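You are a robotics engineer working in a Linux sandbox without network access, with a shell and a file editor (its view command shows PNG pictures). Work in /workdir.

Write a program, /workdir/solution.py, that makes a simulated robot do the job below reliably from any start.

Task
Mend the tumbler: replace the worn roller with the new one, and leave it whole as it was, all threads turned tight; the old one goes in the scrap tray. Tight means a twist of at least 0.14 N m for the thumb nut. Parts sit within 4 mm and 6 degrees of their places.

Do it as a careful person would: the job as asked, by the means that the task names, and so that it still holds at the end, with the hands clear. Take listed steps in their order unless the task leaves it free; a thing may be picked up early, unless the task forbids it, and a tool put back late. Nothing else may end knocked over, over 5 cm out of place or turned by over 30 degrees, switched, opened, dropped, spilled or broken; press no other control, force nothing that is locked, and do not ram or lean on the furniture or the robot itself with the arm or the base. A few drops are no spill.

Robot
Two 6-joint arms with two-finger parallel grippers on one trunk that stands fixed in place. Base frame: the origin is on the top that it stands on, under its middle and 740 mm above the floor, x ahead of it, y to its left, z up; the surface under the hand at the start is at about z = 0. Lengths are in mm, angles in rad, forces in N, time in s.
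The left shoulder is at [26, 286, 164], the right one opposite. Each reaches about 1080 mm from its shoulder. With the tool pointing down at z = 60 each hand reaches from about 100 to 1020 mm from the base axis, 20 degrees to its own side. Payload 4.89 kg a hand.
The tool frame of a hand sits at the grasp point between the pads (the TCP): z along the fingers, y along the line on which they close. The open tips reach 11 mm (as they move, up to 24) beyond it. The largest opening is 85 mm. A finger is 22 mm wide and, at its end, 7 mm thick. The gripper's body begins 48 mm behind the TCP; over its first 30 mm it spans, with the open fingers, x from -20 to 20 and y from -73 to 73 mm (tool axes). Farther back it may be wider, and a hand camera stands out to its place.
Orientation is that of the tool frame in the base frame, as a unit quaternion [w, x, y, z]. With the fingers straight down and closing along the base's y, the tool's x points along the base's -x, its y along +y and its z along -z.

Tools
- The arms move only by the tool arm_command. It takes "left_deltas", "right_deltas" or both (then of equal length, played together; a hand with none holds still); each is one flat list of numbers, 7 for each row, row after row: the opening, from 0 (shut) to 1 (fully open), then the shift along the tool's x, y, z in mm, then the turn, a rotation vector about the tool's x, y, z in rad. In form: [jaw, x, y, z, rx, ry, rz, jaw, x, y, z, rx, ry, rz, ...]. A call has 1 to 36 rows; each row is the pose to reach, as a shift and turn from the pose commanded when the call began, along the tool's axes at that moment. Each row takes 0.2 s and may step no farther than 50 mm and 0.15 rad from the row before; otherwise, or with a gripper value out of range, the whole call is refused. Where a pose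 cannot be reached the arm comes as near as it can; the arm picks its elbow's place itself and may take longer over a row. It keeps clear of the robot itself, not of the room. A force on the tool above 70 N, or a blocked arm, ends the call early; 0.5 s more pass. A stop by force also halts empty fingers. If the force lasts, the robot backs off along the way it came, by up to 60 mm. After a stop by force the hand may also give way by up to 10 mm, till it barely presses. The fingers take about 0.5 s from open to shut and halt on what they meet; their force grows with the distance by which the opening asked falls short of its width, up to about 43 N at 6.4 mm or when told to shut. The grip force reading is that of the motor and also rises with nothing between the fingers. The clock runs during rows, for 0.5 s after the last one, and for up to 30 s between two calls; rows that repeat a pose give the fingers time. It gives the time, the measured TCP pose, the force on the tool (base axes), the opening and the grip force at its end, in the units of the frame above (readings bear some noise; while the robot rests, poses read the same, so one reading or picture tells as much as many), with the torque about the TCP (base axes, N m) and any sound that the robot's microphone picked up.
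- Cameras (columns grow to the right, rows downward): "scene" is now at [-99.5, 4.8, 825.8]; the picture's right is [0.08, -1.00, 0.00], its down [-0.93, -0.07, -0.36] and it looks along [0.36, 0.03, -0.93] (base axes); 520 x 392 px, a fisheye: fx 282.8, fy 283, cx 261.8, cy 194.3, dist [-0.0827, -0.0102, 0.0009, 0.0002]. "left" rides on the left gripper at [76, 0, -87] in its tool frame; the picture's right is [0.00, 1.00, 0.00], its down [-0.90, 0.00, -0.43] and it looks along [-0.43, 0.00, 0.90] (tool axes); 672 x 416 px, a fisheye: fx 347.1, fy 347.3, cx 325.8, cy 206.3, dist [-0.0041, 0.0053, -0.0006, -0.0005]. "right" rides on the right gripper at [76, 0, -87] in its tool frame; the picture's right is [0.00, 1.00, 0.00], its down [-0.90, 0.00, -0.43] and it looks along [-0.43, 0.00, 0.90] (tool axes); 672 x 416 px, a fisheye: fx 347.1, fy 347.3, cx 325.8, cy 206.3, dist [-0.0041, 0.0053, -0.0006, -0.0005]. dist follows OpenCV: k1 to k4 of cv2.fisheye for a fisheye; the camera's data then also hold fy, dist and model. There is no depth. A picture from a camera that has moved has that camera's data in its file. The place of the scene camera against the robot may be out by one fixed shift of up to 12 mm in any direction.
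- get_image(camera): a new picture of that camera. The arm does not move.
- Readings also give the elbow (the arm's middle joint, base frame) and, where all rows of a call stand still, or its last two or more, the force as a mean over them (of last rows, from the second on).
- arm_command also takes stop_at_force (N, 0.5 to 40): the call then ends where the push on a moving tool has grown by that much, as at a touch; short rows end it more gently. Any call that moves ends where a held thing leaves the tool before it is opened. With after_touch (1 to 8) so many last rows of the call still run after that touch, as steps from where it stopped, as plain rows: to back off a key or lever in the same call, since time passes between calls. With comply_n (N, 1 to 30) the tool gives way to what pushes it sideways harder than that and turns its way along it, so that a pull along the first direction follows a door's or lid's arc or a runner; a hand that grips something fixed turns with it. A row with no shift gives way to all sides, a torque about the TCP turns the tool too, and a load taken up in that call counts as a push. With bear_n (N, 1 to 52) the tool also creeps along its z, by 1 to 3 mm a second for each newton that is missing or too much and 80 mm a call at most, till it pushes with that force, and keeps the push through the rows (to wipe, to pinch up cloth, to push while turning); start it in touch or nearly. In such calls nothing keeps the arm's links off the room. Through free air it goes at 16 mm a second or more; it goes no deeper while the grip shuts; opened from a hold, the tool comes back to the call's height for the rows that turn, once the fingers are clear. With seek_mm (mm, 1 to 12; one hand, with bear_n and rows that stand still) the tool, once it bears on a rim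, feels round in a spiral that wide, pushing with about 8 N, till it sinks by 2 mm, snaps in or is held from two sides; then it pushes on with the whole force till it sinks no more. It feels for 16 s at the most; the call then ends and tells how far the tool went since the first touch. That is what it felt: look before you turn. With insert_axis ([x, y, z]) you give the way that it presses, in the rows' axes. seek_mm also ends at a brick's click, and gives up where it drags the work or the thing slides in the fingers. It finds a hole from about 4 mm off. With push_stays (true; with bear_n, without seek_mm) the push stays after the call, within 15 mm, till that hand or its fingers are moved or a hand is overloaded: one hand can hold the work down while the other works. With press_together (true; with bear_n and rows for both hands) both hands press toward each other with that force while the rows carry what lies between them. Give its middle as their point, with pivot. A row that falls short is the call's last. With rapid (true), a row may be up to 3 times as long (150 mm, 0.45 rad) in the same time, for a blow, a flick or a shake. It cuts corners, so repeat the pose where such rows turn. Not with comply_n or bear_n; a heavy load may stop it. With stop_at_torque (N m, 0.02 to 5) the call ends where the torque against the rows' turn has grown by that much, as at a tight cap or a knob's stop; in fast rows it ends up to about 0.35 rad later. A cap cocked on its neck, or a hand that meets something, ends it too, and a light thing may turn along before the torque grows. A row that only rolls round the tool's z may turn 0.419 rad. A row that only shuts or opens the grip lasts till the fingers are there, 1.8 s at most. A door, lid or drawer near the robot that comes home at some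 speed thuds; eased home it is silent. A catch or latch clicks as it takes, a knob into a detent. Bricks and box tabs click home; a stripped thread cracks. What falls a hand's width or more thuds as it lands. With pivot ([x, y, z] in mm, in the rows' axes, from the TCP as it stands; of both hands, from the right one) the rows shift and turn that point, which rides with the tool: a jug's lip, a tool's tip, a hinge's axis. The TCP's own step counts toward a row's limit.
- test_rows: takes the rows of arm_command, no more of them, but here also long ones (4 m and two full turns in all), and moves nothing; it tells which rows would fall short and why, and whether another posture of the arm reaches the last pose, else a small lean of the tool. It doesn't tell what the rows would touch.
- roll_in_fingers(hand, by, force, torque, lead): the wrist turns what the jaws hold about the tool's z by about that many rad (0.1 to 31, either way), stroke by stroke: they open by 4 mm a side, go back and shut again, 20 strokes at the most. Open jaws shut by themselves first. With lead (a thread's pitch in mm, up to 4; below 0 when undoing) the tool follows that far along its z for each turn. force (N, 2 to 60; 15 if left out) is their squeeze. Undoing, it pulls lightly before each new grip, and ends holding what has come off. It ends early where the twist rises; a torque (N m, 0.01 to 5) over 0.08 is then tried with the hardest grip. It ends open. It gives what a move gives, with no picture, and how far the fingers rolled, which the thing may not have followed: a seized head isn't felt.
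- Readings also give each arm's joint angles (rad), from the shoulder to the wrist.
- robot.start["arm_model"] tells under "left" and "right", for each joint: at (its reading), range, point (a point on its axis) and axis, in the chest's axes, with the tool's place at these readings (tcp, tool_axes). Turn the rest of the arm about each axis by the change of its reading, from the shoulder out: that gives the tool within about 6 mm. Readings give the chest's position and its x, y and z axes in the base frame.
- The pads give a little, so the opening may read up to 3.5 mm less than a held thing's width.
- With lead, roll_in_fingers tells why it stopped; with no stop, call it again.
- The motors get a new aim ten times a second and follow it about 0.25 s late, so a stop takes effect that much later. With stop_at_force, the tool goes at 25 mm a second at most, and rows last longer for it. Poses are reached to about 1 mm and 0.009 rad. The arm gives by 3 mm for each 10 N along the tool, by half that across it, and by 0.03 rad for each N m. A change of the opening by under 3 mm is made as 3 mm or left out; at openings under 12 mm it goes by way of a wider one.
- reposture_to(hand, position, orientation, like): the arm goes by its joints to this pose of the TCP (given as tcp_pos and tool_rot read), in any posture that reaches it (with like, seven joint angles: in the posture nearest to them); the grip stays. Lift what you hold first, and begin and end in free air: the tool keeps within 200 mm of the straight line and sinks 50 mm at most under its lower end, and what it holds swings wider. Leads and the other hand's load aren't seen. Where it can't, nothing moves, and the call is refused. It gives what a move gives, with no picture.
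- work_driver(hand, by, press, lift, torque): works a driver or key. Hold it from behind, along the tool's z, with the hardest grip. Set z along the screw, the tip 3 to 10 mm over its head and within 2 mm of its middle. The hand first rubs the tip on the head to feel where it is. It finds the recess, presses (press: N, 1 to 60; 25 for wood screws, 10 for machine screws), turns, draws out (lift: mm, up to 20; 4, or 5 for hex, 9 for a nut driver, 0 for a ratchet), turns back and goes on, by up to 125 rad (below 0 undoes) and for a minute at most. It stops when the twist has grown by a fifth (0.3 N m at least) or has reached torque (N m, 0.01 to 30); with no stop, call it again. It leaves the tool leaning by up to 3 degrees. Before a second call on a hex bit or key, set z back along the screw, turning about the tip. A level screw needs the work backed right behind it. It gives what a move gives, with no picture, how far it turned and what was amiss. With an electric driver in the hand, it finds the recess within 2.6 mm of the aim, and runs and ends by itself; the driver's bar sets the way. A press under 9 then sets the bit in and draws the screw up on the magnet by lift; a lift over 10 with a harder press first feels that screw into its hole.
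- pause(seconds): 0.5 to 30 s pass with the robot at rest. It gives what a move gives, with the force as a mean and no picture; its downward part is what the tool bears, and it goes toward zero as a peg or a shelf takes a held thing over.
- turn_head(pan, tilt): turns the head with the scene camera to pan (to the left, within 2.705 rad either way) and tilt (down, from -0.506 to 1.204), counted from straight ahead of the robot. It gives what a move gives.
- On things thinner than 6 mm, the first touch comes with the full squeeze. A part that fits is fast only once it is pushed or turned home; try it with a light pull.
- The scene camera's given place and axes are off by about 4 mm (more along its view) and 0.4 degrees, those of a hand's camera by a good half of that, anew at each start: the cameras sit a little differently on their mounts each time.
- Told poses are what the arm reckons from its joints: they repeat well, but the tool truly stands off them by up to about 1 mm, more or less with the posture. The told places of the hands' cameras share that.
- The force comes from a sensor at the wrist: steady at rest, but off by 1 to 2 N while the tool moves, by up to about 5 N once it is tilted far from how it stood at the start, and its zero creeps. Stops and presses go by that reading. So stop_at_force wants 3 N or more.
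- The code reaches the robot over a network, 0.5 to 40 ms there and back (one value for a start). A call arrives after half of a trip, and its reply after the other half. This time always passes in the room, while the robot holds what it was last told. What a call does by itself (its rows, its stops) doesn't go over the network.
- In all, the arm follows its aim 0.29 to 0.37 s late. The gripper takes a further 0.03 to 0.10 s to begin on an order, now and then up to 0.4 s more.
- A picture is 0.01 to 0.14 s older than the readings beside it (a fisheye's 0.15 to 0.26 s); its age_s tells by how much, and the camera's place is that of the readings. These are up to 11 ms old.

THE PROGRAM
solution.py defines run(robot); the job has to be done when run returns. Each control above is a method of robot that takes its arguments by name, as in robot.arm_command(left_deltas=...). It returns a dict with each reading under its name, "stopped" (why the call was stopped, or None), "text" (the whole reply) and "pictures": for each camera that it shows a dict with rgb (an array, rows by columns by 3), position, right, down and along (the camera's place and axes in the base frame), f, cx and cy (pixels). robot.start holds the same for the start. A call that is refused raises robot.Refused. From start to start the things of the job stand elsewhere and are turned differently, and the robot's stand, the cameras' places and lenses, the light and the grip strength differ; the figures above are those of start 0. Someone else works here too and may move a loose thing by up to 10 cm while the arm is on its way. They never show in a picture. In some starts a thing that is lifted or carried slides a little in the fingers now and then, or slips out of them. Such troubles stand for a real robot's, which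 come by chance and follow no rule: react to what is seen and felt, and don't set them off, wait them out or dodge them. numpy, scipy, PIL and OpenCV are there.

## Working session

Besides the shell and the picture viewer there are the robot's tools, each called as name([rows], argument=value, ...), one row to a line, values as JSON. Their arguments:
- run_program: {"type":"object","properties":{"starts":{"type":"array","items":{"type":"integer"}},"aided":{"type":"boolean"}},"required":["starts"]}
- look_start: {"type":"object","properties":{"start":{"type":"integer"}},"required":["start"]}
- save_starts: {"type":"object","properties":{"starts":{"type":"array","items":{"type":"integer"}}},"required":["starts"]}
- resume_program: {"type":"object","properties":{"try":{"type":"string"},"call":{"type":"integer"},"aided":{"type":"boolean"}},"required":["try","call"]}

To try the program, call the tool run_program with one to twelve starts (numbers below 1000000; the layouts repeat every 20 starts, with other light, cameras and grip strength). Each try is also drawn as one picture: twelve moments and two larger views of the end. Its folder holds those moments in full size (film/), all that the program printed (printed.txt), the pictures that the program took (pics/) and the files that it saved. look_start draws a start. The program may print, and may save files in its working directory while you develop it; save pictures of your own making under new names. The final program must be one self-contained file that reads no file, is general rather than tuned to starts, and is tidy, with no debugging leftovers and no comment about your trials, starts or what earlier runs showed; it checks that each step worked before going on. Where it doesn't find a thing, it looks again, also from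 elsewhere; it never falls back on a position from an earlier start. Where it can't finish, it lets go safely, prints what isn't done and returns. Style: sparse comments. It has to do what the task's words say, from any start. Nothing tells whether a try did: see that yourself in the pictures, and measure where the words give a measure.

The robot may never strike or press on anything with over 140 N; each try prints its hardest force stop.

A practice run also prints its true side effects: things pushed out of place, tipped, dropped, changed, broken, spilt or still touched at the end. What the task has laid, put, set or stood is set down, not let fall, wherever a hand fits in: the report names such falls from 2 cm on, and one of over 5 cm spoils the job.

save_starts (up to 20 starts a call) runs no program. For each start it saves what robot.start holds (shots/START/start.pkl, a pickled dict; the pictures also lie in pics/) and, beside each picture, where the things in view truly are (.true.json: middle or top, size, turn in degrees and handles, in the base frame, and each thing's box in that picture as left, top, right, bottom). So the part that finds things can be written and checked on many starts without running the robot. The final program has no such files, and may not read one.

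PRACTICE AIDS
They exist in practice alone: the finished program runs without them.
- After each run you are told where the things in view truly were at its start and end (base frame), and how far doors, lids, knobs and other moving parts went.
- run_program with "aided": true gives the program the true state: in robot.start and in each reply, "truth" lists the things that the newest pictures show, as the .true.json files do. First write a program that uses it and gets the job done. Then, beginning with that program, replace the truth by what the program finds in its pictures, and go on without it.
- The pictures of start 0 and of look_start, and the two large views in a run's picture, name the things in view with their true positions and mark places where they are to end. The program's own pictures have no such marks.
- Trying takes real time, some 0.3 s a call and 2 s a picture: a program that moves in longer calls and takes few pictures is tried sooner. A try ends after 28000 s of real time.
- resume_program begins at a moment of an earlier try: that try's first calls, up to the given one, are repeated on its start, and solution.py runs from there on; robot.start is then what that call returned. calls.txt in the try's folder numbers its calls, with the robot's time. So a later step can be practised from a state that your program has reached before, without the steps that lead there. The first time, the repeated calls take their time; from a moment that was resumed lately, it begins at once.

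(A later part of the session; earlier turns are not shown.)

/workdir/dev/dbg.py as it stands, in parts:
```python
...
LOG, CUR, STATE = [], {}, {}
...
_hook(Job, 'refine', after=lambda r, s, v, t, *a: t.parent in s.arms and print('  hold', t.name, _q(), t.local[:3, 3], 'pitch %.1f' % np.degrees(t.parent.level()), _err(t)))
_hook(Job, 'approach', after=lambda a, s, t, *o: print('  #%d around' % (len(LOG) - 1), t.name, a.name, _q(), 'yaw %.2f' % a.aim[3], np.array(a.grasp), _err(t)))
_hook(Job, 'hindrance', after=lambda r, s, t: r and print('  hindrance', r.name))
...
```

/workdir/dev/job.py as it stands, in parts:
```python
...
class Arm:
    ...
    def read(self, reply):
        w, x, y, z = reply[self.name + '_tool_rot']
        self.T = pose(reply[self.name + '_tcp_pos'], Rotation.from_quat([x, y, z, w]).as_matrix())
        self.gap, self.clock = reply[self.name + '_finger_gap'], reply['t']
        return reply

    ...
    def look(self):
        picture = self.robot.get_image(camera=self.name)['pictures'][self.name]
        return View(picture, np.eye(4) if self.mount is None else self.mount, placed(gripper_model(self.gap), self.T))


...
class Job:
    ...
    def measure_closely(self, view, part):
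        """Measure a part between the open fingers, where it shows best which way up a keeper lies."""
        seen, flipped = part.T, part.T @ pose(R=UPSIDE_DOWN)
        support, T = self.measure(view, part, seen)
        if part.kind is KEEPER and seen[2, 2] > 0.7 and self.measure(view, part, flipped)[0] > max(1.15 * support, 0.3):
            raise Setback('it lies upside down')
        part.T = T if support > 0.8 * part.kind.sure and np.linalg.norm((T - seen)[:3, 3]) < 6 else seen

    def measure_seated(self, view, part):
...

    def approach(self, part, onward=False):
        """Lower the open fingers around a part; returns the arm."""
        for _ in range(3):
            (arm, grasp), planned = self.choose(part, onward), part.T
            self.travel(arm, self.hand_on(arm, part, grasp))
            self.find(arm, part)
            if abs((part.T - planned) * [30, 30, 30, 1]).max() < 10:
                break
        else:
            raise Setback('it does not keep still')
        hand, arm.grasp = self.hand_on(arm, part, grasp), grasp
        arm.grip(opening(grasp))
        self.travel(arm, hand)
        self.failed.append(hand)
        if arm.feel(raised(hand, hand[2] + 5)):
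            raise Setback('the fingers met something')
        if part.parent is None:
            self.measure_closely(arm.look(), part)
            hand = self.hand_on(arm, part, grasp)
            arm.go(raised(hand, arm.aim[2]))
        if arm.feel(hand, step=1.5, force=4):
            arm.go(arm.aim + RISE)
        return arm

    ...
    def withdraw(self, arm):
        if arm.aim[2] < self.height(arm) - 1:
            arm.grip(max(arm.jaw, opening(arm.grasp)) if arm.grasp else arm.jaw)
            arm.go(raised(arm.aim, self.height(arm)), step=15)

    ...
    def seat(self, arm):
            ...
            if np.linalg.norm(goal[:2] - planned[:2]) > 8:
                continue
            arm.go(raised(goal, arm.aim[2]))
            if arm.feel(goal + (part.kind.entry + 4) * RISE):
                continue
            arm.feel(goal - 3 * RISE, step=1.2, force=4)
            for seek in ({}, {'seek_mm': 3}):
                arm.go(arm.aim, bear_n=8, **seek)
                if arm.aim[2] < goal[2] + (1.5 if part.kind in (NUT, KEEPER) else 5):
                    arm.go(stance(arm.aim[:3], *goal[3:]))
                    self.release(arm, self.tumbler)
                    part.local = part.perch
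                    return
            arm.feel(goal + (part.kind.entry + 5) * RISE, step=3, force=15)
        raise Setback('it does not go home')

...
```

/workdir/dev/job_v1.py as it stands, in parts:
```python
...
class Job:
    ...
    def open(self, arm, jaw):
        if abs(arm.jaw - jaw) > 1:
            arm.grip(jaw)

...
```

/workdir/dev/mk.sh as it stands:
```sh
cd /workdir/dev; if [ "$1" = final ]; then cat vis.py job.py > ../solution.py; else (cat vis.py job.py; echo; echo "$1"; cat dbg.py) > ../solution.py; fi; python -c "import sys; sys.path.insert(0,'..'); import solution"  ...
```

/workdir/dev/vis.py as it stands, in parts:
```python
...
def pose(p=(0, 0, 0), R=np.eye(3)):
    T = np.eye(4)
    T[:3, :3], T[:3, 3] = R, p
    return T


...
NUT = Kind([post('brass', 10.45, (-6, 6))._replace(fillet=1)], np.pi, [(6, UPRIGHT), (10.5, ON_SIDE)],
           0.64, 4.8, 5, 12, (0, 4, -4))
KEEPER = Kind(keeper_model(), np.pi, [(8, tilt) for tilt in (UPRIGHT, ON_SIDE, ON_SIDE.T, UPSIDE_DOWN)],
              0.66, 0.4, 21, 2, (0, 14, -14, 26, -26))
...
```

```bash
cd /workdir; grep -n "tighten\|rose to\|sight thumb nut" runs/038_start112/out.txt | tail -9 | cut -c1-170; echo; grep -n "^install\|^remove\|^locate\|^tighten" runs/038_start261/out.txt; echo; sed -n '/== install keeper/,/== install thumb/p' runs/038_start261/out.txt | grep -v "sight tumbler\|sight parts\|the force on" | cut -c1-150 | head -60; echo; grep -B4 -A6 "^install thumb" runs/038_start282/out.txt | cut -c1-150
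```

```text
123:  860 #45 sight thumb nut True q [0.61] [-61.6   0.  103.3] err [ 0.  -0.8 -0.1] 0 tilt 0/0
127:   1028 r [124.6  48.9 116.8] f [ 0.3  0.1 -0.8] gap 33.1 | the twist at the wrist rose to the torque asked for ['fingers rolled: 4.433', 'strokes: 4']
129:  1030 #46 sight thumb nut True q [0.57] [-61.7   0.3  96.8] err [ 0.4 -0.6 -0.2] 0 tilt 0/0
131:  1040 #47 sight thumb nut True q [0.54, 0.51, '..', 10, 0.54] [ 373.7 -242.8   10. ] err [-0.3 -0.8 -0. ] 0 tilt 0/0
140:  1072 #50 sight thumb nut True q [0.52] [ 62.1   0.  102.7] err [ 0.2 -0.2 -0.2] 0 tilt 0/0
141:1072 == tighten thumb nut
143:  1078 #51 sight thumb nut True q [0.56] [ 62.1   0.1 102.2] err [ 0.6  0.1 -0.8] 0 tilt 0/0
147:   1248 r [149.2 -73.5 115.3] f [0.8 0.  0. ] gap 33.1 | the twist at the wrist rose to the torque asked for ['fingers rolled: 4.433', 'strokes: 4']
149:  1250 #52 sight thumb nut True q [0.61] [61.8 -0.1 97.4] err [-0.1  0.2  0.4] 0 tilt 0/0

101:install keeper: it does not sit right

724 == install keeper
  728 #33 sight keeper True q [0.91, 0.89] [ 320.2 -290.3   12. ] err [ 0.2 -0.3 -0. ] 0 tilt 0/0
  #34 around keeper right [0.31, 0.28, 0.23, 0.21] yaw 0.01 [ 0.   0.  -0.   0.  16.3  0. ] err [-38.8   1.7  -0. ] 1 tilt 0/0
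  took [-0.6  0.  23.9] gap 16.4
  hold keeper [0.09] [-0.6  0.  23.9] pitch 0.5 err [-39.    0.4   0.1] 3 tilt 0/1
  bear  [ 0.9  0.2  6.3 -0.2 -0.1 -0.1]
   765 r [339.7   6.  107.1] f [-1.6  1.2  1.1] gap 16.1 | row 3 (right): it sank and bears again, or i ['the right tool went since the first touch: [
  bear seek [ 4.6 -1.2  1.2  0.7  0.5  0.1]
  release at [-60.7   4.5  84.2]
  769 #36 sight keeper False q [0.08] [-62.   0.  83.] err [-128.3   35.1   74.1] 75 tilt 0/180
  772 #37 sight keeper False q [0.08] [-62.   0.  83.] err [-128.6   35.4   74.3] 75 tilt 0/180
  775 #38 sight keeper False q [0.11] [-62.   0.  83.] err [-129.1   35.1   74.6] 75 tilt 0/180
install keeper: it does not sit right
775 == remove keeper
  781 #39 sight keeper False q [0.08] [-62.   0.  83.] err [-128.4   35.4   74.2] 75 tilt 0/180
  783 #40 sight keeper False q [0.08] [-62.   0.  83.] err [-128.6   35.4   74.4] 75 tilt 0/180
  786 #41 sight keeper False q [0.09] [-62.   0.  83.] err [-128.9   35.1   74.5] 75 tilt 0/180
  786 #42 sight keeper False q [0.15, 0.16, '..', 35, 0.28] [335.1   7.1  82.5] err [-128.9   35.1   74.5] 75 tilt 0/180
  801 #43 sight keeper True q [0.09, 0.42, '..', 37, 0.48] [465.5 -26.    8. ] err [ 1.5  2.  -0. ] 0 tilt 180/180
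  816 #44 sight keeper False q [0.17, 0.17, '..', 35, 0.26] [465.5 -26.    8. ] err [ 1.5  2.  -0. ] 0 tilt 180/180
  831 #45 sight keeper True q [0.62, 0.62] [464.8 -27.5   8. ] err [0.8 0.5 0. ] 0 tilt 180/180
  #46 around keeper right [0.55, 0.54] yaw 0.30 [ 0.   4.7 -0.   0.  72.3  0. ] err [0.8 0.4 0.1] 0 tilt 180/180
  took [-0.5  0.  11.3] gap 72.0
  release at [ 343.1 -269.9   11.8]
  880 #48 sight keeper True q [0.64, 0.52, '..', 41, 0.76] [ 342.6 -267.     6.2] err [-0.4  3.  -5.8] 1 tilt 22/180
880 == install keeper
  891 #49 sight keeper True q [0.9, 0.77] [ 343.4 -270.3   12. ] err [ 0.4 -0.3 -0. ] 1 tilt 0/180
  894 #50 sight keeper True q [0.54, 0.35, '..', 40, 0.67] [ 342.9 -269.8   12. ] err [-0.1  0.2 -0. ] 1 tilt 180/180
  905 #51 sight keeper True q [0.45, 0.44, '..', 64, 0.58] [ 342.2 -269.6   12. ] err [-0.8  0.4  0. ] 1 tilt 180/180
  #52 around keeper right [0.44, 0.39] yaw 1.58 [ 0.   1.6  0.  -0.5 72.3  1. ] err [-0.8  0.4  0. ] 1 tilt 180/180
  took [-0.1  0.  13.9] gap 72.0
  release at [ 315.6 -293.7   13.7]
  959 #54 sight keeper True q [0.0, 0.41, '..', 41, 0.52] [ 315.4 -290.7   12. ] err [ 0.4  0.3 -0. ] -45 tilt 90/90
  975 #55 sight keeper True q [0.22, 0.5, '..', 59, 0.58] [ 315.5 -290.7   12. ] err [0.5 0.3 0. ] -46 tilt 90/90
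975 == install keeper
  993 #56 sight keeper True q [0.55, 0.54] [ 315.5 -290.6   12. ] err [0.5 0.4 0. ] -45 tilt 90/90
  #57 around keeper right [0.56, 0.42] yaw 0.01 [ 0.   0.  -0.   0.  10.3  0. ] err [0.5 0.4 0. ] -45 tilt 90/90
  took [-0.4  0.  19.8] gap 10.9
  release at [ 315.4 -273.5   12.2]
  1054 #59 sight keeper True q [0.7, 0.52, '..', 56, 0.7] [ 315.6 -270.5   12. ] err [0.6 0.5 0. ] -45 tilt 90/90
1054 == install keeper
  1066 #60 sight keeper True q [0.53, 0.49, '..', 51, 0.53] [ 314.4 -270.5   12. ] err [-0.6  0.5 -0. ] -45 tilt 90/90
  #61 around keeper right [0.45, 0.44] yaw 1.59 [ 0.   1.6  0.  -0.5 72.3  1. ] err [-0.4  0.2 -0. ] -45 tilt 90/90
  took [-0.5  0.  14.5] gap 72.0
  release at [ 331.9 -300.9   13.9]
  1118 #63 sight keeper True q [0.0, 0.66, '..', 52, 0.66] [ 332.8 -298.9   12. ] err [ 0.8  0.1 -0. ] 0 tilt 0/0
1118 == install keeper
  1136 #64 sight keeper True q [0.87, 0.86] [ 332.6 -299.6   12. ] err [ 0.6 -0.6 -0. ] 0 tilt 0/0
  #65 around keeper right [0.79, 0.77, 0.62, 0.49] yaw 0.02 [ 0.   0.  -0.   0.  16.3  0. ] err [ 0.3 -0.5 -0. ] 0 tilt 0/0
  took [ 0.  -0.  24.5] gap 16.1
  hold keeper [0.77] [-0.4 -0.  24.8] pitch 0.7 err [ 0.3 -0.1  0.1] 0 tilt 1/1
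  bear  [-0.1  0.2  0.6  0.4 -0.1 -0.3]
  release at [-62.2   0.1  83.6]
  1172 #67 sight keeper True q [0.71] [-62.1  -0.2  83.9] err [ 0.2 -0.3  0.1] 0 tilt 0/0
1172 == install keeper
  1176 #68 sight keeper True q [0.9, 0.87] [ 318.9 -239.8   12. ] err [-0.1  0.2 -0. ] 1 tilt 0/0
  #69 around keeper right [0.73, 0.72, 0.56, 0.4] yaw 0.01 [ 0.   0.  -0.   0.  16.3  0. ] err [-0.3  0.4 -0. ] 1 tilt 0/0
  took [ 0.6  0.  24.7] gap 16.1
  hold keeper [0.81] [ 0.1  0.1 25.2] pitch 0.5 err [ 0.2 -0.6 -0. ] -0 tilt 1/0
  bear  [-0.1  0.6  4.7 -0.3 -0.1 -0.3]

  774 #40 sight keeper True q [0.76] [62.2 -0.3 82.5] err [ 0.4  1.  -0.2] 1 tilt 0/0
774 == install thumb nut
  780 #41 sight thumb nut True q [0.85, 0.82] [ 382.9 -231.7   10. ] err [ 0.9  0.3 -0. ] 0 tilt 0/0
   788 r [ 383.6 -231.    34.6] f [-2.5  0.   0.1] gap 31.5 | row 24 (right): the force on the tool change 
install thumb nut: the fingers met something
788 == install thumb nut
  798 #42 sight thumb nut True q [0.78, 0.75] [ 382.9 -232.4   10. ] err [ 0.9 -0.4 -0. ] 0 tilt 0/0
   808 r [ 381.1 -228.7   31.8] f [-1.5 -0.3  0.2] gap 31.5 | row 5 (right): the force on the tool changed 
  #43 around thumb nut right [0.69, 0.66] yaw -1.05 [-4.   3.7 -0.  -0.  20.9  0. ] err [1.3 0.1 0. ] 0 tilt 0/0
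  took [-4.   0.  22.7] gap 21.3
  817 #44 sight tumbler True q [0.54] [187.3   6.8   0.1] err [1.4 1.3 0.1] 1 tilt 0/0
```

```bash
cd /workdir; python3 - <<'E'
import glob,re,collections,numpy as np
H=collections.defaultdict(list);C=collections.defaultdict(list)
for f in glob.glob('runs/02[2-8]*/out.txt')+glob.glob('runs/038*/out.txt'):
    for l in open(f):
        m=re.match(r'  hold ([a-z ]+) \[([\d.]+)\].*err \[([^\]]*)\]',l)
        if m: H[m[1]].append((float(m[2]),round(float(np.linalg.norm([float(x) for x in m[3].split()])),1)))
        m=re.match(r'  #\d+ around ([a-z ]+) (?:left|right) \[([\d., ]+)\].*err \[([^\]]*)\]',l)
        if m:
            q=[float(x) for x in m[2].split(',')]; C[m[1]].append((q[min(1,len(q)-1)],round(float(np.linalg.norm([float(x) for x in m[3].split()])),1)))
for k,v in H.items(): print('hold',k,len(v),sorted(v)[:10])
sure={'keeper':.66,'thumb nut':.64,'barrel':.5,'new roller':.55,'worn roller':.45}
for k,v in C.items(): print('close',k,len(v),'unconfirmed',sum(q<=.8*sure[k] for q,e in v),'really off',[x for x in v if x[1]>6])
E
```

```text
hold new roller 39 [(0.27, 2.0), (0.41, 0.5), (0.46, 1.1), (0.49, 0.4), (0.49, 1.1), (0.49, 1.3), (0.5, 0.4), (0.5, 1.3), (0.5, 1.4), (0.51, 1.4)]
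hold keeper 68 [(0.09, 39.0), (0.45, 0.7), (0.49, 1.4), (0.51, 0.9), (0.51, 0.9), (0.54, 0.7), (0.54, 0.7), (0.54, 0.8), (0.57, 0.7), (0.58, 0.2)]
hold thumb nut 58 [(0.57, 0.6), (0.58, 0.5), (0.58, 0.9), (0.61, 1.0), (0.65, 0.5), (0.65, 0.6), (0.65, 0.9), (0.65, 1.0), (0.66, 0.4), (0.66, 0.9)]
close worn roller 11 unconfirmed 2 really off []
close new roller 55 unconfirmed 0 really off []
close keeper 180 unconfirmed 70 really off [(0.28, 6.6), (0.02, 84.1), (0.47, 7.4), (0.37, 8.9), (0.28, 38.8), (0.01, 68.1)]
close thumb nut 105 unconfirmed 13 really off [(0.02, 58.0), (0.42, 6.2), (0.03, 39.1)]
close barrel 48 unconfirmed 0 really off []
```

```bash
cd /workdir/dev; cp job.py job_v8.py; python3 - <<'E'
s=open('job.py').read()
for a,b in (
('''        """Measure a part between the open fingers, where it shows best which way up a keeper lies."""''',
 '''        """Whether a part shows clearly between the open fingers, where it is best seen which way up a keeper lies."""'''),
("""        part.T = T if support > 0.8 * part.kind.sure and np.linalg.norm((T - seen)[:3, 3]) < 6 else seen
""","""        clear = support > 0.8 * part.kind.sure and np.linalg.norm((T - seen)[:3, 3]) < 6
        part.T = T if clear else seen
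        return clear
"""),
('''    def approach(self, part, onward=False):
        """Lower the open fingers around a part; returns the arm."""''',
'''    def approach(self, part, onward=False, wary=True):
        """Lower the open fingers around a part, with a second look from above if in doubt; returns the arm."""'''),
("""            self.measure_closely(arm.look(), part)
""","""            if not self.measure_closely(arm.look(), part) and wary:
                self.failed.pop()
                self.withdraw(arm)
                return self.approach(part, onward, wary=False)
""")):
    assert s.count(a)==1,a; s=s.replace(a,b)
open('job.py','w').write(s)
s=open('dbg.py').read().replace("after=lambda a, s, t, *o: print('  #%d around'","after=lambda a, s, t, *o, **k: print('  #%d around'")
open('dbg.py','w').write(s)
E
sh mk.sh ""
```

```text
1356 ../solution.py
```

run_program(starts=[261,112], aided=true)

```text
start 261: the program ran to its end; ended at 1261 s after 330 calls; force stops 0; side effects: none; picture: runs/039_start261/film.png
truly, at the start (base frame, mm): rock tumbler base middle [338.0, -60.0, 51.0], turned -88.0 degrees; black idle roller middle [360.0, -54.0, 70.0], turned -88.0 degrees; new roller middle [162.0, 110.0, 17.0], turned 139.0 degrees; bearing keeper middle [336.0, 8.0, 83.0], turned -88.0 degrees; bearing keeper middle [340.0, -117.0, 83.0], turned -88.0 degrees; tumbler barrel middle [338.0, -55.0, 101.0], turned -88.0 degrees; thumb nut middle [336.0, 7.0, 97.0], turned -88.0 degrees; thumb nut middle [340.0, -117.0, 97.0], turned -88.0 degrees; worn roller middle [316.0, -60.0, 70.0], turned -88.0 degrees; scrap tray top [401.0, 165.0, 4.0], turned -90.0 degrees; leaflet middle [616.0, -9.0, 133.0], turned -91.0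 degrees; scrap tray middle [401.0, 165.0, 14.0], turned -90.0 degrees; steel parts tray middle [351.0, -295.0, 7.0], turned -90.0 degrees; purple amethyst sprig middle [488.0, -490.0, 36.0], turned -90.0 degrees; orange carnelian sprig middle [427.0, -490.0, 36.0], turned -90.0 degrees; orange carnelian sprig middle [366.0, -490.0, 36.0], turned -90.0 degrees
truly, at the end (base frame, mm): rock tumbler base middle [335.0, -60.0, 51.0], turned -89.0 degrees; black idle roller middle [357.0, -55.0, 70.0], turned -89.0 degrees; new roller middle [312.0, -60.0, 70.0], turned -89.0 degrees; bearing keeper middle [333.0, 7.0, 83.0], turned -89.0 degrees; bearing keeper middle [336.0, -118.0, 83.0], turned -89.0 degrees; tumbler barrel middle [335.0, -55.0, 100.0], turned -89.0 degrees; thumb nut middle [333.0, 7.0, 97.0], turned 79.0 degrees; thumb nut middle [336.0, -117.0, 97.0], turned -12.0 degrees; worn roller middle [401.0, 162.0, 16.0], turned -90.0 degrees; scrap tray top [401.0, 165.0, 4.0], turned -90.0 degrees; orange carnelian sprig middle [427.0, -490.0, 36.0], turned -90.0 degrees; orange carnelian sprig middle [366.0, -490.0, 36.0], turned -90.0 degrees; purple amethyst sprig middle [488.0, -490.0, 36.0], turned -90.0 degrees; green aventurine sprig middle [305.0, -490.0, 36.0], turned -90.0 degrees; green aventurine sprig middle [427.0, -550.0, 36.0], turned -90.0 degrees; yellow citrine sprig middle [366.0, -550.0, 36.0], turned -90.0 degrees
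The tumbler is mended.

start 112: the program ran to its end; ended at 1283 s after 328 calls; force stops 0; side effects: none; picture: runs/039_start112/film.png
truly, at the start (base frame, mm): rock tumbler base middle [140.0, -16.0, 51.0], turned -78.0 degrees; new roller middle [220.0, 191.0, 16.0], turned -22.0 degrees; bearing keeper middle [126.0, 49.0, 83.0], turned -78.0 degrees; bearing keeper middle [152.0, -72.0, 83.0], turned -78.0 degrees; tumbler barrel middle [139.0, -11.0, 101.0], turned -78.0 degrees; thumb nut middle [126.0, 49.0, 97.0], turned -78.0 degrees; thumb nut middle [152.0, -72.0, 97.0], turned -78.0 degrees; worn roller middle [118.0, -21.0, 70.0], turned -78.0 degrees; scrap tray top [368.0, -14.0, 4.0], turned 82.0 degrees; leaflet middle [542.0, -21.0, 133.0], turned -91.0 degrees; steel parts tray middle [301.0, -295.0, 7.0], turned -90.0 degrees; purple amethyst sprig middle [438.0, -490.0, 36.0], turned -90.0 degrees; scrap tray middle [368.0, -14.0, 14.0], turned 82.0 degrees; orange carnelian sprig middle [377.0, -490.0, 36.0], turned -90.0 degrees; orange carnelian sprig middle [316.0, -490.0, 36.0], turned -90.0 degrees; red garnet sprig middle [438.0, -550.0, 36.0], turned -90.0 degrees
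truly, at the end (base frame, mm): rock tumbler base middle [138.0, -17.0, 51.0], turned -78.0 degrees; black idle roller middle [159.0, -8.0, 70.0], turned -78.0 degrees; new roller middle [116.0, -21.0, 70.0], turned -78.0 degrees; bearing keeper middle [125.0, 49.0, 83.0], turned -79.0 degrees; bearing keeper middle [150.0, -74.0, 83.0], turned -80.0 degrees; tumbler barrel middle [137.0, -12.0, 100.0], turned -78.0 degrees; thumb nut middle [150.0, -73.0, 97.0], turned 166.0 degrees; worn roller middle [368.0, -11.0, 16.0], turned 82.0 degrees; scrap tray top [368.0, -14.0, 4.0], turned 82.0 degrees; purple amethyst sprig middle [438.0, -490.0, 36.0], turned -90.0 degrees; orange carnelian sprig middle [377.0, -490.0, 36.0], turned -90.0 degrees; orange carnelian sprig middle [316.0, -490.0, 36.0], turned -90.0 degrees; red garnet sprig middle [438.0, -550.0, 36.0], turned -90.0 degrees; green aventurine sprig middle [377.0, -550.0, 36.0], turned -90.0 degrees; yellow citrine sprig middle [316.0, -550.0, 36.0], turned -90.0 degrees; green aventurine sprig middle [255.0, -490.0, 36.0], turned -90.0 degrees
The tumbler is mended.
```

```bash
cd /workdir; for r in $(ls -d runs/* | tail -2); do echo $r; sed -n '/== install keeper/,/== install thumb/p' $r/out.txt | grep -v "sight tumbler\|sight parts\|the force on" | cut -c1-140 | head -22; done
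```

```text
runs/039_start112
691 == install keeper
  698 #33 sight keeper True q [0.39, 0.36, 0.86, 0.85] [ 277.  -288.2   12. ] err [ 0.  -0.2  0. ] 0 tilt 0/0
  #34 around keeper right [0.8, 0.8, 0.61, 0.42] yaw -0.02 [ 0.   0.  -0.   0.  16.3  0. ] err [ 0.1 -0.1 -0. ] 0 tilt 0/0
  took [ 0.   0.  24.3] gap 16.1
  hold keeper [0.52] [ 0.9 -0.  23.2] pitch 1.2 err [-0.2 -0.4  1. ] -0 tilt 1/1
  bear  [-0.3  0.5  4.6  0.1  0.   0.1]
   734 r [126.8  49.3 107.3] f [ 2.1  0.5 -0.1] gap 16.1 | row 3 (right): it sank and bears again, or i ['the right tool went since the firs
  bear seek [-0.4  0.2  1.6  3.3 -0.5  0.1]
  hold keeper [0.54] [ 0.8  0.2 23.1] pitch 0.2 err [-0.8 -0.3  1.2] -1 tilt 1/1
  bear  [ 0.2 -0.2 13.4  0.2  0.   0.2]
   762 r [126.3  48.8 106.8] f [ 0.3 -0.1  0.7] gap 16.1 | row 3 (right): it sank and bears again, or i ['the right tool went since the firs
  bear seek [-1.  -0.2  1.2 -1.  -0.5  0.4]
  release at [-61.9  -1.2  84.5]
  766 #37 sight keeper True q [0.43] [-61.9  -0.7  84.4] err [-0.4 -0.8  1.2] -0 tilt 0/0
766 == install keeper
  771 #38 sight keeper True q [0.49, 0.47, 0.83, 0.82] [ 269.1 -240.4   12. ] err [ 0.1 -0.4  0. ] -1 tilt 0/0
  #39 around keeper right [0.55, 0.55, 0.42, 0.25] yaw -0.01 [ 0.   0.  -0.   0.  16.3  0. ] err [-0.1  0.  -0. ] -0 tilt 0/0
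  took [ 0.6  0.  24. ] gap 16.1
  hold keeper [0.55] [ 1.1  0.2 23.4] pitch -0.2 err [-0.7  0.5  1.1] 0 tilt 0/0
  bear  [-0.2 -0.4 19.6  0.1  0.1  0.5]
   810 r [150.9 -72.2 107.3] f [ 1.1  0.3 -0.3] gap 16.1 | row 3 (right): it sank and bears again, or i ['the right tool went since the firs
  bear seek [-1.7  0.1  1.4 -0.2  0.  -0.7]
runs/039_start261
718 == install keeper
  721 #33 sight keeper True q [0.92, 0.89] [ 322.2 -289.    12. ] err [ 0.2  0.  -0. ] 0 tilt 0/0
  #34 around keeper right [0.83, 0.79, 0.64, 0.51] yaw -0.01 [ 0.   0.  -0.   0.  16.3  0. ] err [-0.6  0.2 -0. ] 0 tilt 0/0
  took [ 0.2  0.  23.9] gap 16.1
  hold keeper [0.77] [ 0.2 -0.2 24.7] pitch 0.9 err [-0.   0.1 -0.8] -0 tilt 1/0
  bear  [-0.   0.2  0.6  0.   0.  -0.3]
  release at [-62.2   0.2  83.6]
  756 #36 sight keeper True q [0.75] [-62.2  -0.2  83.8] err [-0.1 -0.6  0.3] -0 tilt 0/0
756 == install keeper
  760 #37 sight keeper True q [0.92, 0.88] [ 322.5 -238.    12. ] err [ 0.5  0.  -0. ] 0 tilt 0/0
  #38 around keeper right [0.8, 0.76, 0.61, 0.46] yaw -0.01 [ 0.   0.  -0.   0.  16.3  0. ] err [ 0.1 -0.  -0. ] 0 tilt 0/0
  took [ 0.   0.  24.2] gap 16.1
  hold keeper [0.82] [ 0.2  0.1 24.4] pitch 0.8 err [ 0.3 -0.4 -0.7] 0 tilt 1/0
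  bear  [-0.2  0.6  3.9  0.   0.1 -0.3]
   793 r [ 337.5 -116.   107.2] f [-0.6 -0.7  0.4] gap 16.1 | row 3 (right): it sank and bears again, or i ['the right tool went since the f
  bear seek [-1.1  1.   0.2  1.2 -0.8 -0.7]
  release at [61.3 -0.8 83.7]
  797 #40 sight keeper True q [0.87] [61.9 -0.2 83. ] err [ 0.9 -0.3 -0.4] -0 tilt 0/0
797 == install thumb nut
```

```bash
cd /workdir/dev; python3 - <<'E'
s=open('job.py').read()
a="(1.5 if part.kind in (NUT, KEEPER) else 5)"; assert s.count(a)==1
open('job.py','w').write(s.replace(a,"{NUT: 1.5, KEEPER: 2}.get(part.kind, 5)"))
E
cat > /tmp/hook.py <<'E'

_find0, _FAKE = Job.find, {}
def _fake(self, arm, t):
    n, T = _FAKE.get(t.name, (0, None))
    if n == 1: t.T = T; _FAKE[t.name] = (2, T); return
    _find0(self, arm, t)
    if n == 0 and CUR.get('tag') == 'install ' + t.name and t.name != 'thumb nut':
        d = {'keeper': 39, 'new roller': 28, 'barrel': -28}[t.name] * np.sign(t.T[0, 0])
        t.T = t.T @ pose(d * X); _FAKE[t.name] = (1, t.T); print('INJECTED shift', t.name, d)
Job.find = _fake
E
sh mk.sh "$(cat /tmp/hook.py)"
```

```text
1365 ../solution.py
```

run_program(starts=[204,210], aided=true)

```text
start 204: the program ran to its end; ended at 1313 s after 366 calls; force stops 0; side effects: none; picture: runs/040_start204/film.png
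truly, at the start (base frame, mm): rock tumbler base middle [359.0, -84.0, 51.0], turned -94.0 degrees; black idle roller middle [381.0, -80.0, 70.0], turned -94.0 degrees; new roller middle [176.0, 83.0, 12.0], turned -5.0 degrees; bearing keeper middle [364.0, -17.0, 83.0], turned -94.0 degrees; bearing keeper middle [355.0, -141.0, 83.0], turned -94.0 degrees; tumbler barrel middle [359.0, -79.0, 101.0], turned -94.0 degrees; thumb nut middle [364.0, -17.0, 97.0], turned -94.0 degrees; thumb nut middle [355.0, -140.0, 97.0], turned -94.0 degrees; worn roller middle [337.0, -82.0, 70.0], turned -94.0 degrees; scrap tray top [401.0, 165.0, 4.0], turned -90.0 degrees; leaflet middle [585.0, -95.0, 133.0], turned -88.0 degrees; purple amethyst sprig middle [488.0, -490.0, 36.0], turned -90.0 degrees; orange carnelian sprig middle [427.0, -490.0, 36.0], turned -90.0 degrees; scrap tray middle [401.0, 165.0, 14.0], turned -90.0 degrees; steel parts tray middle [351.0, -295.0, 7.0], turned -90.0 degrees; red garnet sprig middle [488.0, -550.0, 36.0], turned -90.0 degrees
truly, at the end (base frame, mm): rock tumbler base middle [355.0, -84.0, 51.0], turned -95.0 degrees; black idle roller middle [378.0, -81.0, 70.0], turned -95.0 degrees; new roller middle [333.0, -82.0, 70.0], turned -95.0 degrees; bearing keeper middle [361.0, -17.0, 83.0], turned -95.0 degrees; bearing keeper middle [350.0, -141.0, 83.0], turned -94.0 degrees; tumbler barrel middle [355.0, -81.0, 100.0], turned -95.0 degrees; thumb nut middle [361.0, -18.0, 97.0], turned -102.0 degrees; thumb nut middle [350.0, -141.0, 97.0], turned 139.0 degrees; worn roller middle [401.0, 160.0, 16.0], turned -90.0 degrees; scrap tray top [401.0, 165.0, 4.0], turned -90.0 degrees; orange carnelian sprig middle [427.0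, -490.0, 36.0], turned -90.0 degrees; orange carnelian sprig middle [366.0, -490.0, 36.0], turned -90.0 degrees; purple amethyst sprig middle [488.0, -490.0, 36.0], turned -90.0 degrees; green aventurine sprig middle [305.0, -490.0, 36.0], turned -90.0 degrees; green aventurine sprig middle [427.0, -550.0, 36.0], turned -90.0 degrees; yellow citrine sprig middle [366.0, -550.0, 36.0], turned -90.0 degrees
The tumbler is mended.

start 210: the program ran to its end; ended at 1262 s after 357 calls; force stops 0; side effects: none; picture: runs/040_start210/film.png
truly, at the start (base frame, mm): rock tumbler base middle [297.0, -63.0, 51.0], turned -124.0 degrees; black idle roller middle [318.0, -71.0, 70.0], turned -124.0 degrees; new roller middle [164.0, 118.0, 12.0], turned -88.0 degrees; bearing keeper middle [334.0, -7.0, 83.0], turned -124.0 degrees; bearing keeper middle [265.0, -110.0, 83.0], turned -124.0 degrees; tumbler barrel middle [299.0, -59.0, 101.0], turned -124.0 degrees; thumb nut middle [334.0, -7.0, 97.0], turned -124.0 degrees; thumb nut middle [265.0, -110.0, 97.0], turned -124.0 degrees; worn roller middle [279.0, -50.0, 70.0], turned -124.0 degrees; scrap tray top [351.0, 165.0, 4.0], turned -90.0 degrees; leaflet middle [536.0, 3.0, 133.0], turned -89.0 degrees; scrap tray middle [351.0, 165.0, 14.0], turned -90.0 degrees; steel parts tray middle [301.0, -295.0, 7.0], turned -90.0 degrees; purple amethyst sprig middle [438.0, -490.0, 36.0], turned -90.0 degrees; orange carnelian sprig middle [377.0, -490.0, 36.0], turned -90.0 degrees
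truly, at the end (base frame, mm): rock tumbler base middle [295.0, -63.0, 51.0], turned -124.0 degrees; black idle roller middle [316.0, -71.0, 70.0], turned -124.0 degrees; new roller middle [277.0, -50.0, 70.0], turned -124.0 degrees; bearing keeper middle [333.0, -8.0, 83.0], turned -124.0 degrees; bearing keeper middle [263.0, -110.0, 83.0], turned -124.0 degrees; tumbler barrel middle [298.0, -59.0, 100.0], turned -124.0 degrees; thumb nut middle [332.0, -8.0, 97.0], turned -131.0 degrees; thumb nut middle [263.0, -111.0, 97.0], turned 138.0 degrees; worn roller middle [353.0, 168.0, 16.0], turned 90.0 degrees; scrap tray top [351.0, 165.0, 4.0], turned -90.0 degrees; purple amethyst sprig middle [438.0, -490.0, 36.0], turned -90.0 degrees; orange carnelian sprig middle [377.0, -490.0, 36.0], turned -90.0 degrees; orange carnelian sprig middle [316.0, -490.0, 36.0], turned -90.0 degrees; red garnet sprig middle [438.0, -550.0, 36.0], turned -90.0 degrees; green aventurine sprig middle [377.0, -550.0, 36.0], turned -90.0 degrees; yellow citrine sprig middle [316.0, -550.0, 36.0], turned -90.0 degrees
The tumbler is mended.
```

```bash
cd /workdir; for r in $(ls -d runs/* | tail -2); do echo $r; grep -v "sight tumbler\|sight parts" $r/out.txt | grep -A7 INJECTED | cut -c1-150; done
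```

```text
runs/040_start204
INJECTED shift new roller 28.0
  677 #31 sight new roller True q [0.43, 0.34, '..', 6, 0.68] [172.3  83.   10.6] err [ 1.3 -0.5 -1.1] -0 tilt 4/170
  681 #32 sight new roller True q [0.64] [172.7  83.    9.8] err [ 1.6 -0.4 -1.8] -0 tilt 4/170
  #33 around new roller left [0.62] yaw -0.09 [ 0.  0.  0.  0. 20.  0.] err [1.1 0.  0.1] -0 tilt 2/170
  #33 around new roller left [] yaw -0.09 [ 0.  0.  0.  0. 20.  0.] err [1.1 0.  0.1] -0 tilt 2/170
  took [ 0.2  0.  15. ] gap 19.6
  hold new roller [0.56] [-0.8  0.1 16.1] pitch 1.4 err [ 0.1 -0.9 -1.6] 0 tilt 1/170
   707 l [336.  -77.2  85.7] f [-0.4 -0.3  0.4] gap 19.6 | row 21 (left): the force on the tool changed 
--
INJECTED shift keeper 39.0
  734 #38 sight keeper True q [0.38, 0.37, '..', 56, 0.91] [ 318.3 -291.6   12. ] err [-0.7  0.4 -0. ] 0 tilt 0/0
  745 #39 sight keeper True q [0.86, 0.83] [ 317.9 -291.3   12. ] err [-1.1  0.7 -0. ] 1 tilt 0/0
  #40 around keeper right [0.77, 0.77, 0.61, 0.46] yaw 0.01 [ 0.   0.  -0.   0.  16.3  0. ] err [-0.8  0.6 -0. ] 0 tilt 0/0
  #40 around keeper right [] yaw 0.01 [ 0.   0.  -0.   0.  16.3  0. ] err [-0.8  0.6 -0. ] 0 tilt 0/0
  took [ 0.3 -0.  23.6] gap 16.0
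  hold keeper [0.75] [ 0.5  0.  23.4] pitch -0.0 err [-0.9  0.1  0.5] 0 tilt 0/0
   773 r [362.8 -16.8 109.7] f [-0.4  0.4  0.3] gap 16.0 | row 22 (right): the force on the tool change 
--
INJECTED shift barrel 28.0
  1268 #61 sight barrel True q [0.19, 0.13, '..', 8, 0.68] [ 401.7 -345.8   32. ] err [0.7 0.2 0. ] 0 tilt 0/0
  1271 #62 sight barrel True q [0.71, 0.68] [ 401.4 -346.3   32. ] err [ 0.4 -0.3  0. ] 0 tilt 0/0
  #63 around barrel right [0.54, 0.52] yaw 0.00 [ 0.   3.1 -0.   0.  55.6  0. ] err [ 1.1 -0.2  0.1] 0 tilt 0/0
  #63 around barrel right [] yaw 0.00 [ 0.   3.1 -0.   0.  55.6  0. ] err [ 1.1 -0.2  0.1] 0 tilt 0/0
  took [-0.1  0.  10.4] gap 49.7
   1295 r [355.2 -79.5 110.6] f [-1.2  0.2 -2.4] gap 49.7 | row 14 (right): the force on the tool change 
  bear  [-0.4  0.  -0.5  0.1 -0.1  0.2]
runs/040_start210
INJECTED shift new roller 28.0
  653 #31 sight new roller True q [0.33, 0.3, '..', 6, 0.6] [164.3 122.7  13. ] err [ 0.5 -0.2  1. ] 0 tilt 1/2
  656 #32 sight new roller True q [0.6] [164.5 121.8  11.3] err [ 0.7 -1.2 -0.6] 0 tilt 2/2
  #33 around new roller left [0.56] yaw -1.53 [ 0.  0. -0.  0. 20.  0.] err [ 0.7 -1.   0. ] 1 tilt 1/2
  #33 around new roller left [] yaw -1.53 [ 0.  0. -0.  0. 20.  0.] err [ 0.7 -1.   0. ] 1 tilt 1/2
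  took [ 0.6  0.  15.1] gap 19.6
  hold new roller [0.51] [ 0.4  0.2 17.2] pitch 3.4 err [-0.5 -0.8 -1.5] 0 tilt 2/1
   681 l [279.8 -47.7  85.9] f [ 0.   1.1 -0.8] gap 19.6 | row 21 (left): the force on the tool changed 
--
INJECTED shift keeper 39.0
  706 #38 sight keeper True q [0.42, 0.43, '..', 66, 0.86] [ 274.8 -283.9   12. ] err [-0.2  0.1 -0. ] -0 tilt 0/0
  717 #39 sight keeper True q [0.83, 0.84] [ 275.  -283.9   12. ] err [-0.   0.1  0. ] -0 tilt 0/0
  #40 around keeper right [0.82, 0.81, 0.62, 0.44] yaw -0.02 [ 0.   0.  -0.   0.  16.3  0. ] err [-0.3  0.2 -0. ] 0 tilt 0/0
  #40 around keeper right [] yaw -0.02 [ 0.   0.  -0.   0.  16.3  0. ] err [-0.3  0.2 -0. ] 0 tilt 0/0
  took [-0.4 -0.  24. ] gap 15.9
  hold keeper [0.62] [-0.2  0.2 23.5] pitch 1.0 err [ 0.2 -0.2  0.2] -0 tilt 0/1
   741 r [334.6  -7.2 128.3] f [-0.2 -0.7  0.4] gap 15.9 | row 5 (right): the force on the tool changed 
--
INJECTED shift barrel 28.0
  1217 #61 sight barrel True q [0.19, 0.14, '..', 8, 0.63] [ 351.6 -345.1   32. ] err [ 0.6 -1.1  0. ] -0 tilt 0/0
  1220 #62 sight barrel True q [0.68, 0.64] [ 351.8 -344.8   32. ] err [ 0.8 -0.8  0. ] -0 tilt 0/0
  #63 around barrel right [0.54, 0.54] yaw -0.01 [ 0.   3.1 -0.   0.  55.6  0. ] err [ 0.7 -0.6  0. ] -0 tilt 0/0
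  #63 around barrel right [] yaw -0.01 [ 0.   3.1 -0.   0.  55.6  0. ] err [ 0.7 -0.6  0. ] -0 tilt 0/0
  took [-0.  -0.  10.6] gap 50.4
   1244 r [298.  -59.3 111.1] f [ 0.9 -0.1 -2.4] gap 50.4 | row 13 (right): the force on the tool change 
  bear  [-0.4  0.1 -0.2  0.   0.1  0.1]
```

```bash
cd /workdir && cat dev/mk.sh && sh dev/mk.sh final && grep -n "pickle\|truth\|open(\|INJECT\|hook" solution.py; wc solution.py; cp solution.py dev/final_041.py; python3 -c "import solution"; python3 -m pyflakes solution.py
```

```text
cd /workdir/dev; if [ "$1" = final ]; then cat vis.py job.py > ../solution.py; else (cat vis.py job.py; echo; echo "$1"; cat dbg.py) > ../solution.py; fi; python -c "import sys; sys.path.insert(0,'..'); import solution" && wc -l ../solution.py; awk 'length>120{print FILENAME": "FNR" long"}' vis.py job.py
1267 ../solution.py
 1267  7655 61323 solution.py
python3.13: No module named pyflakes
```

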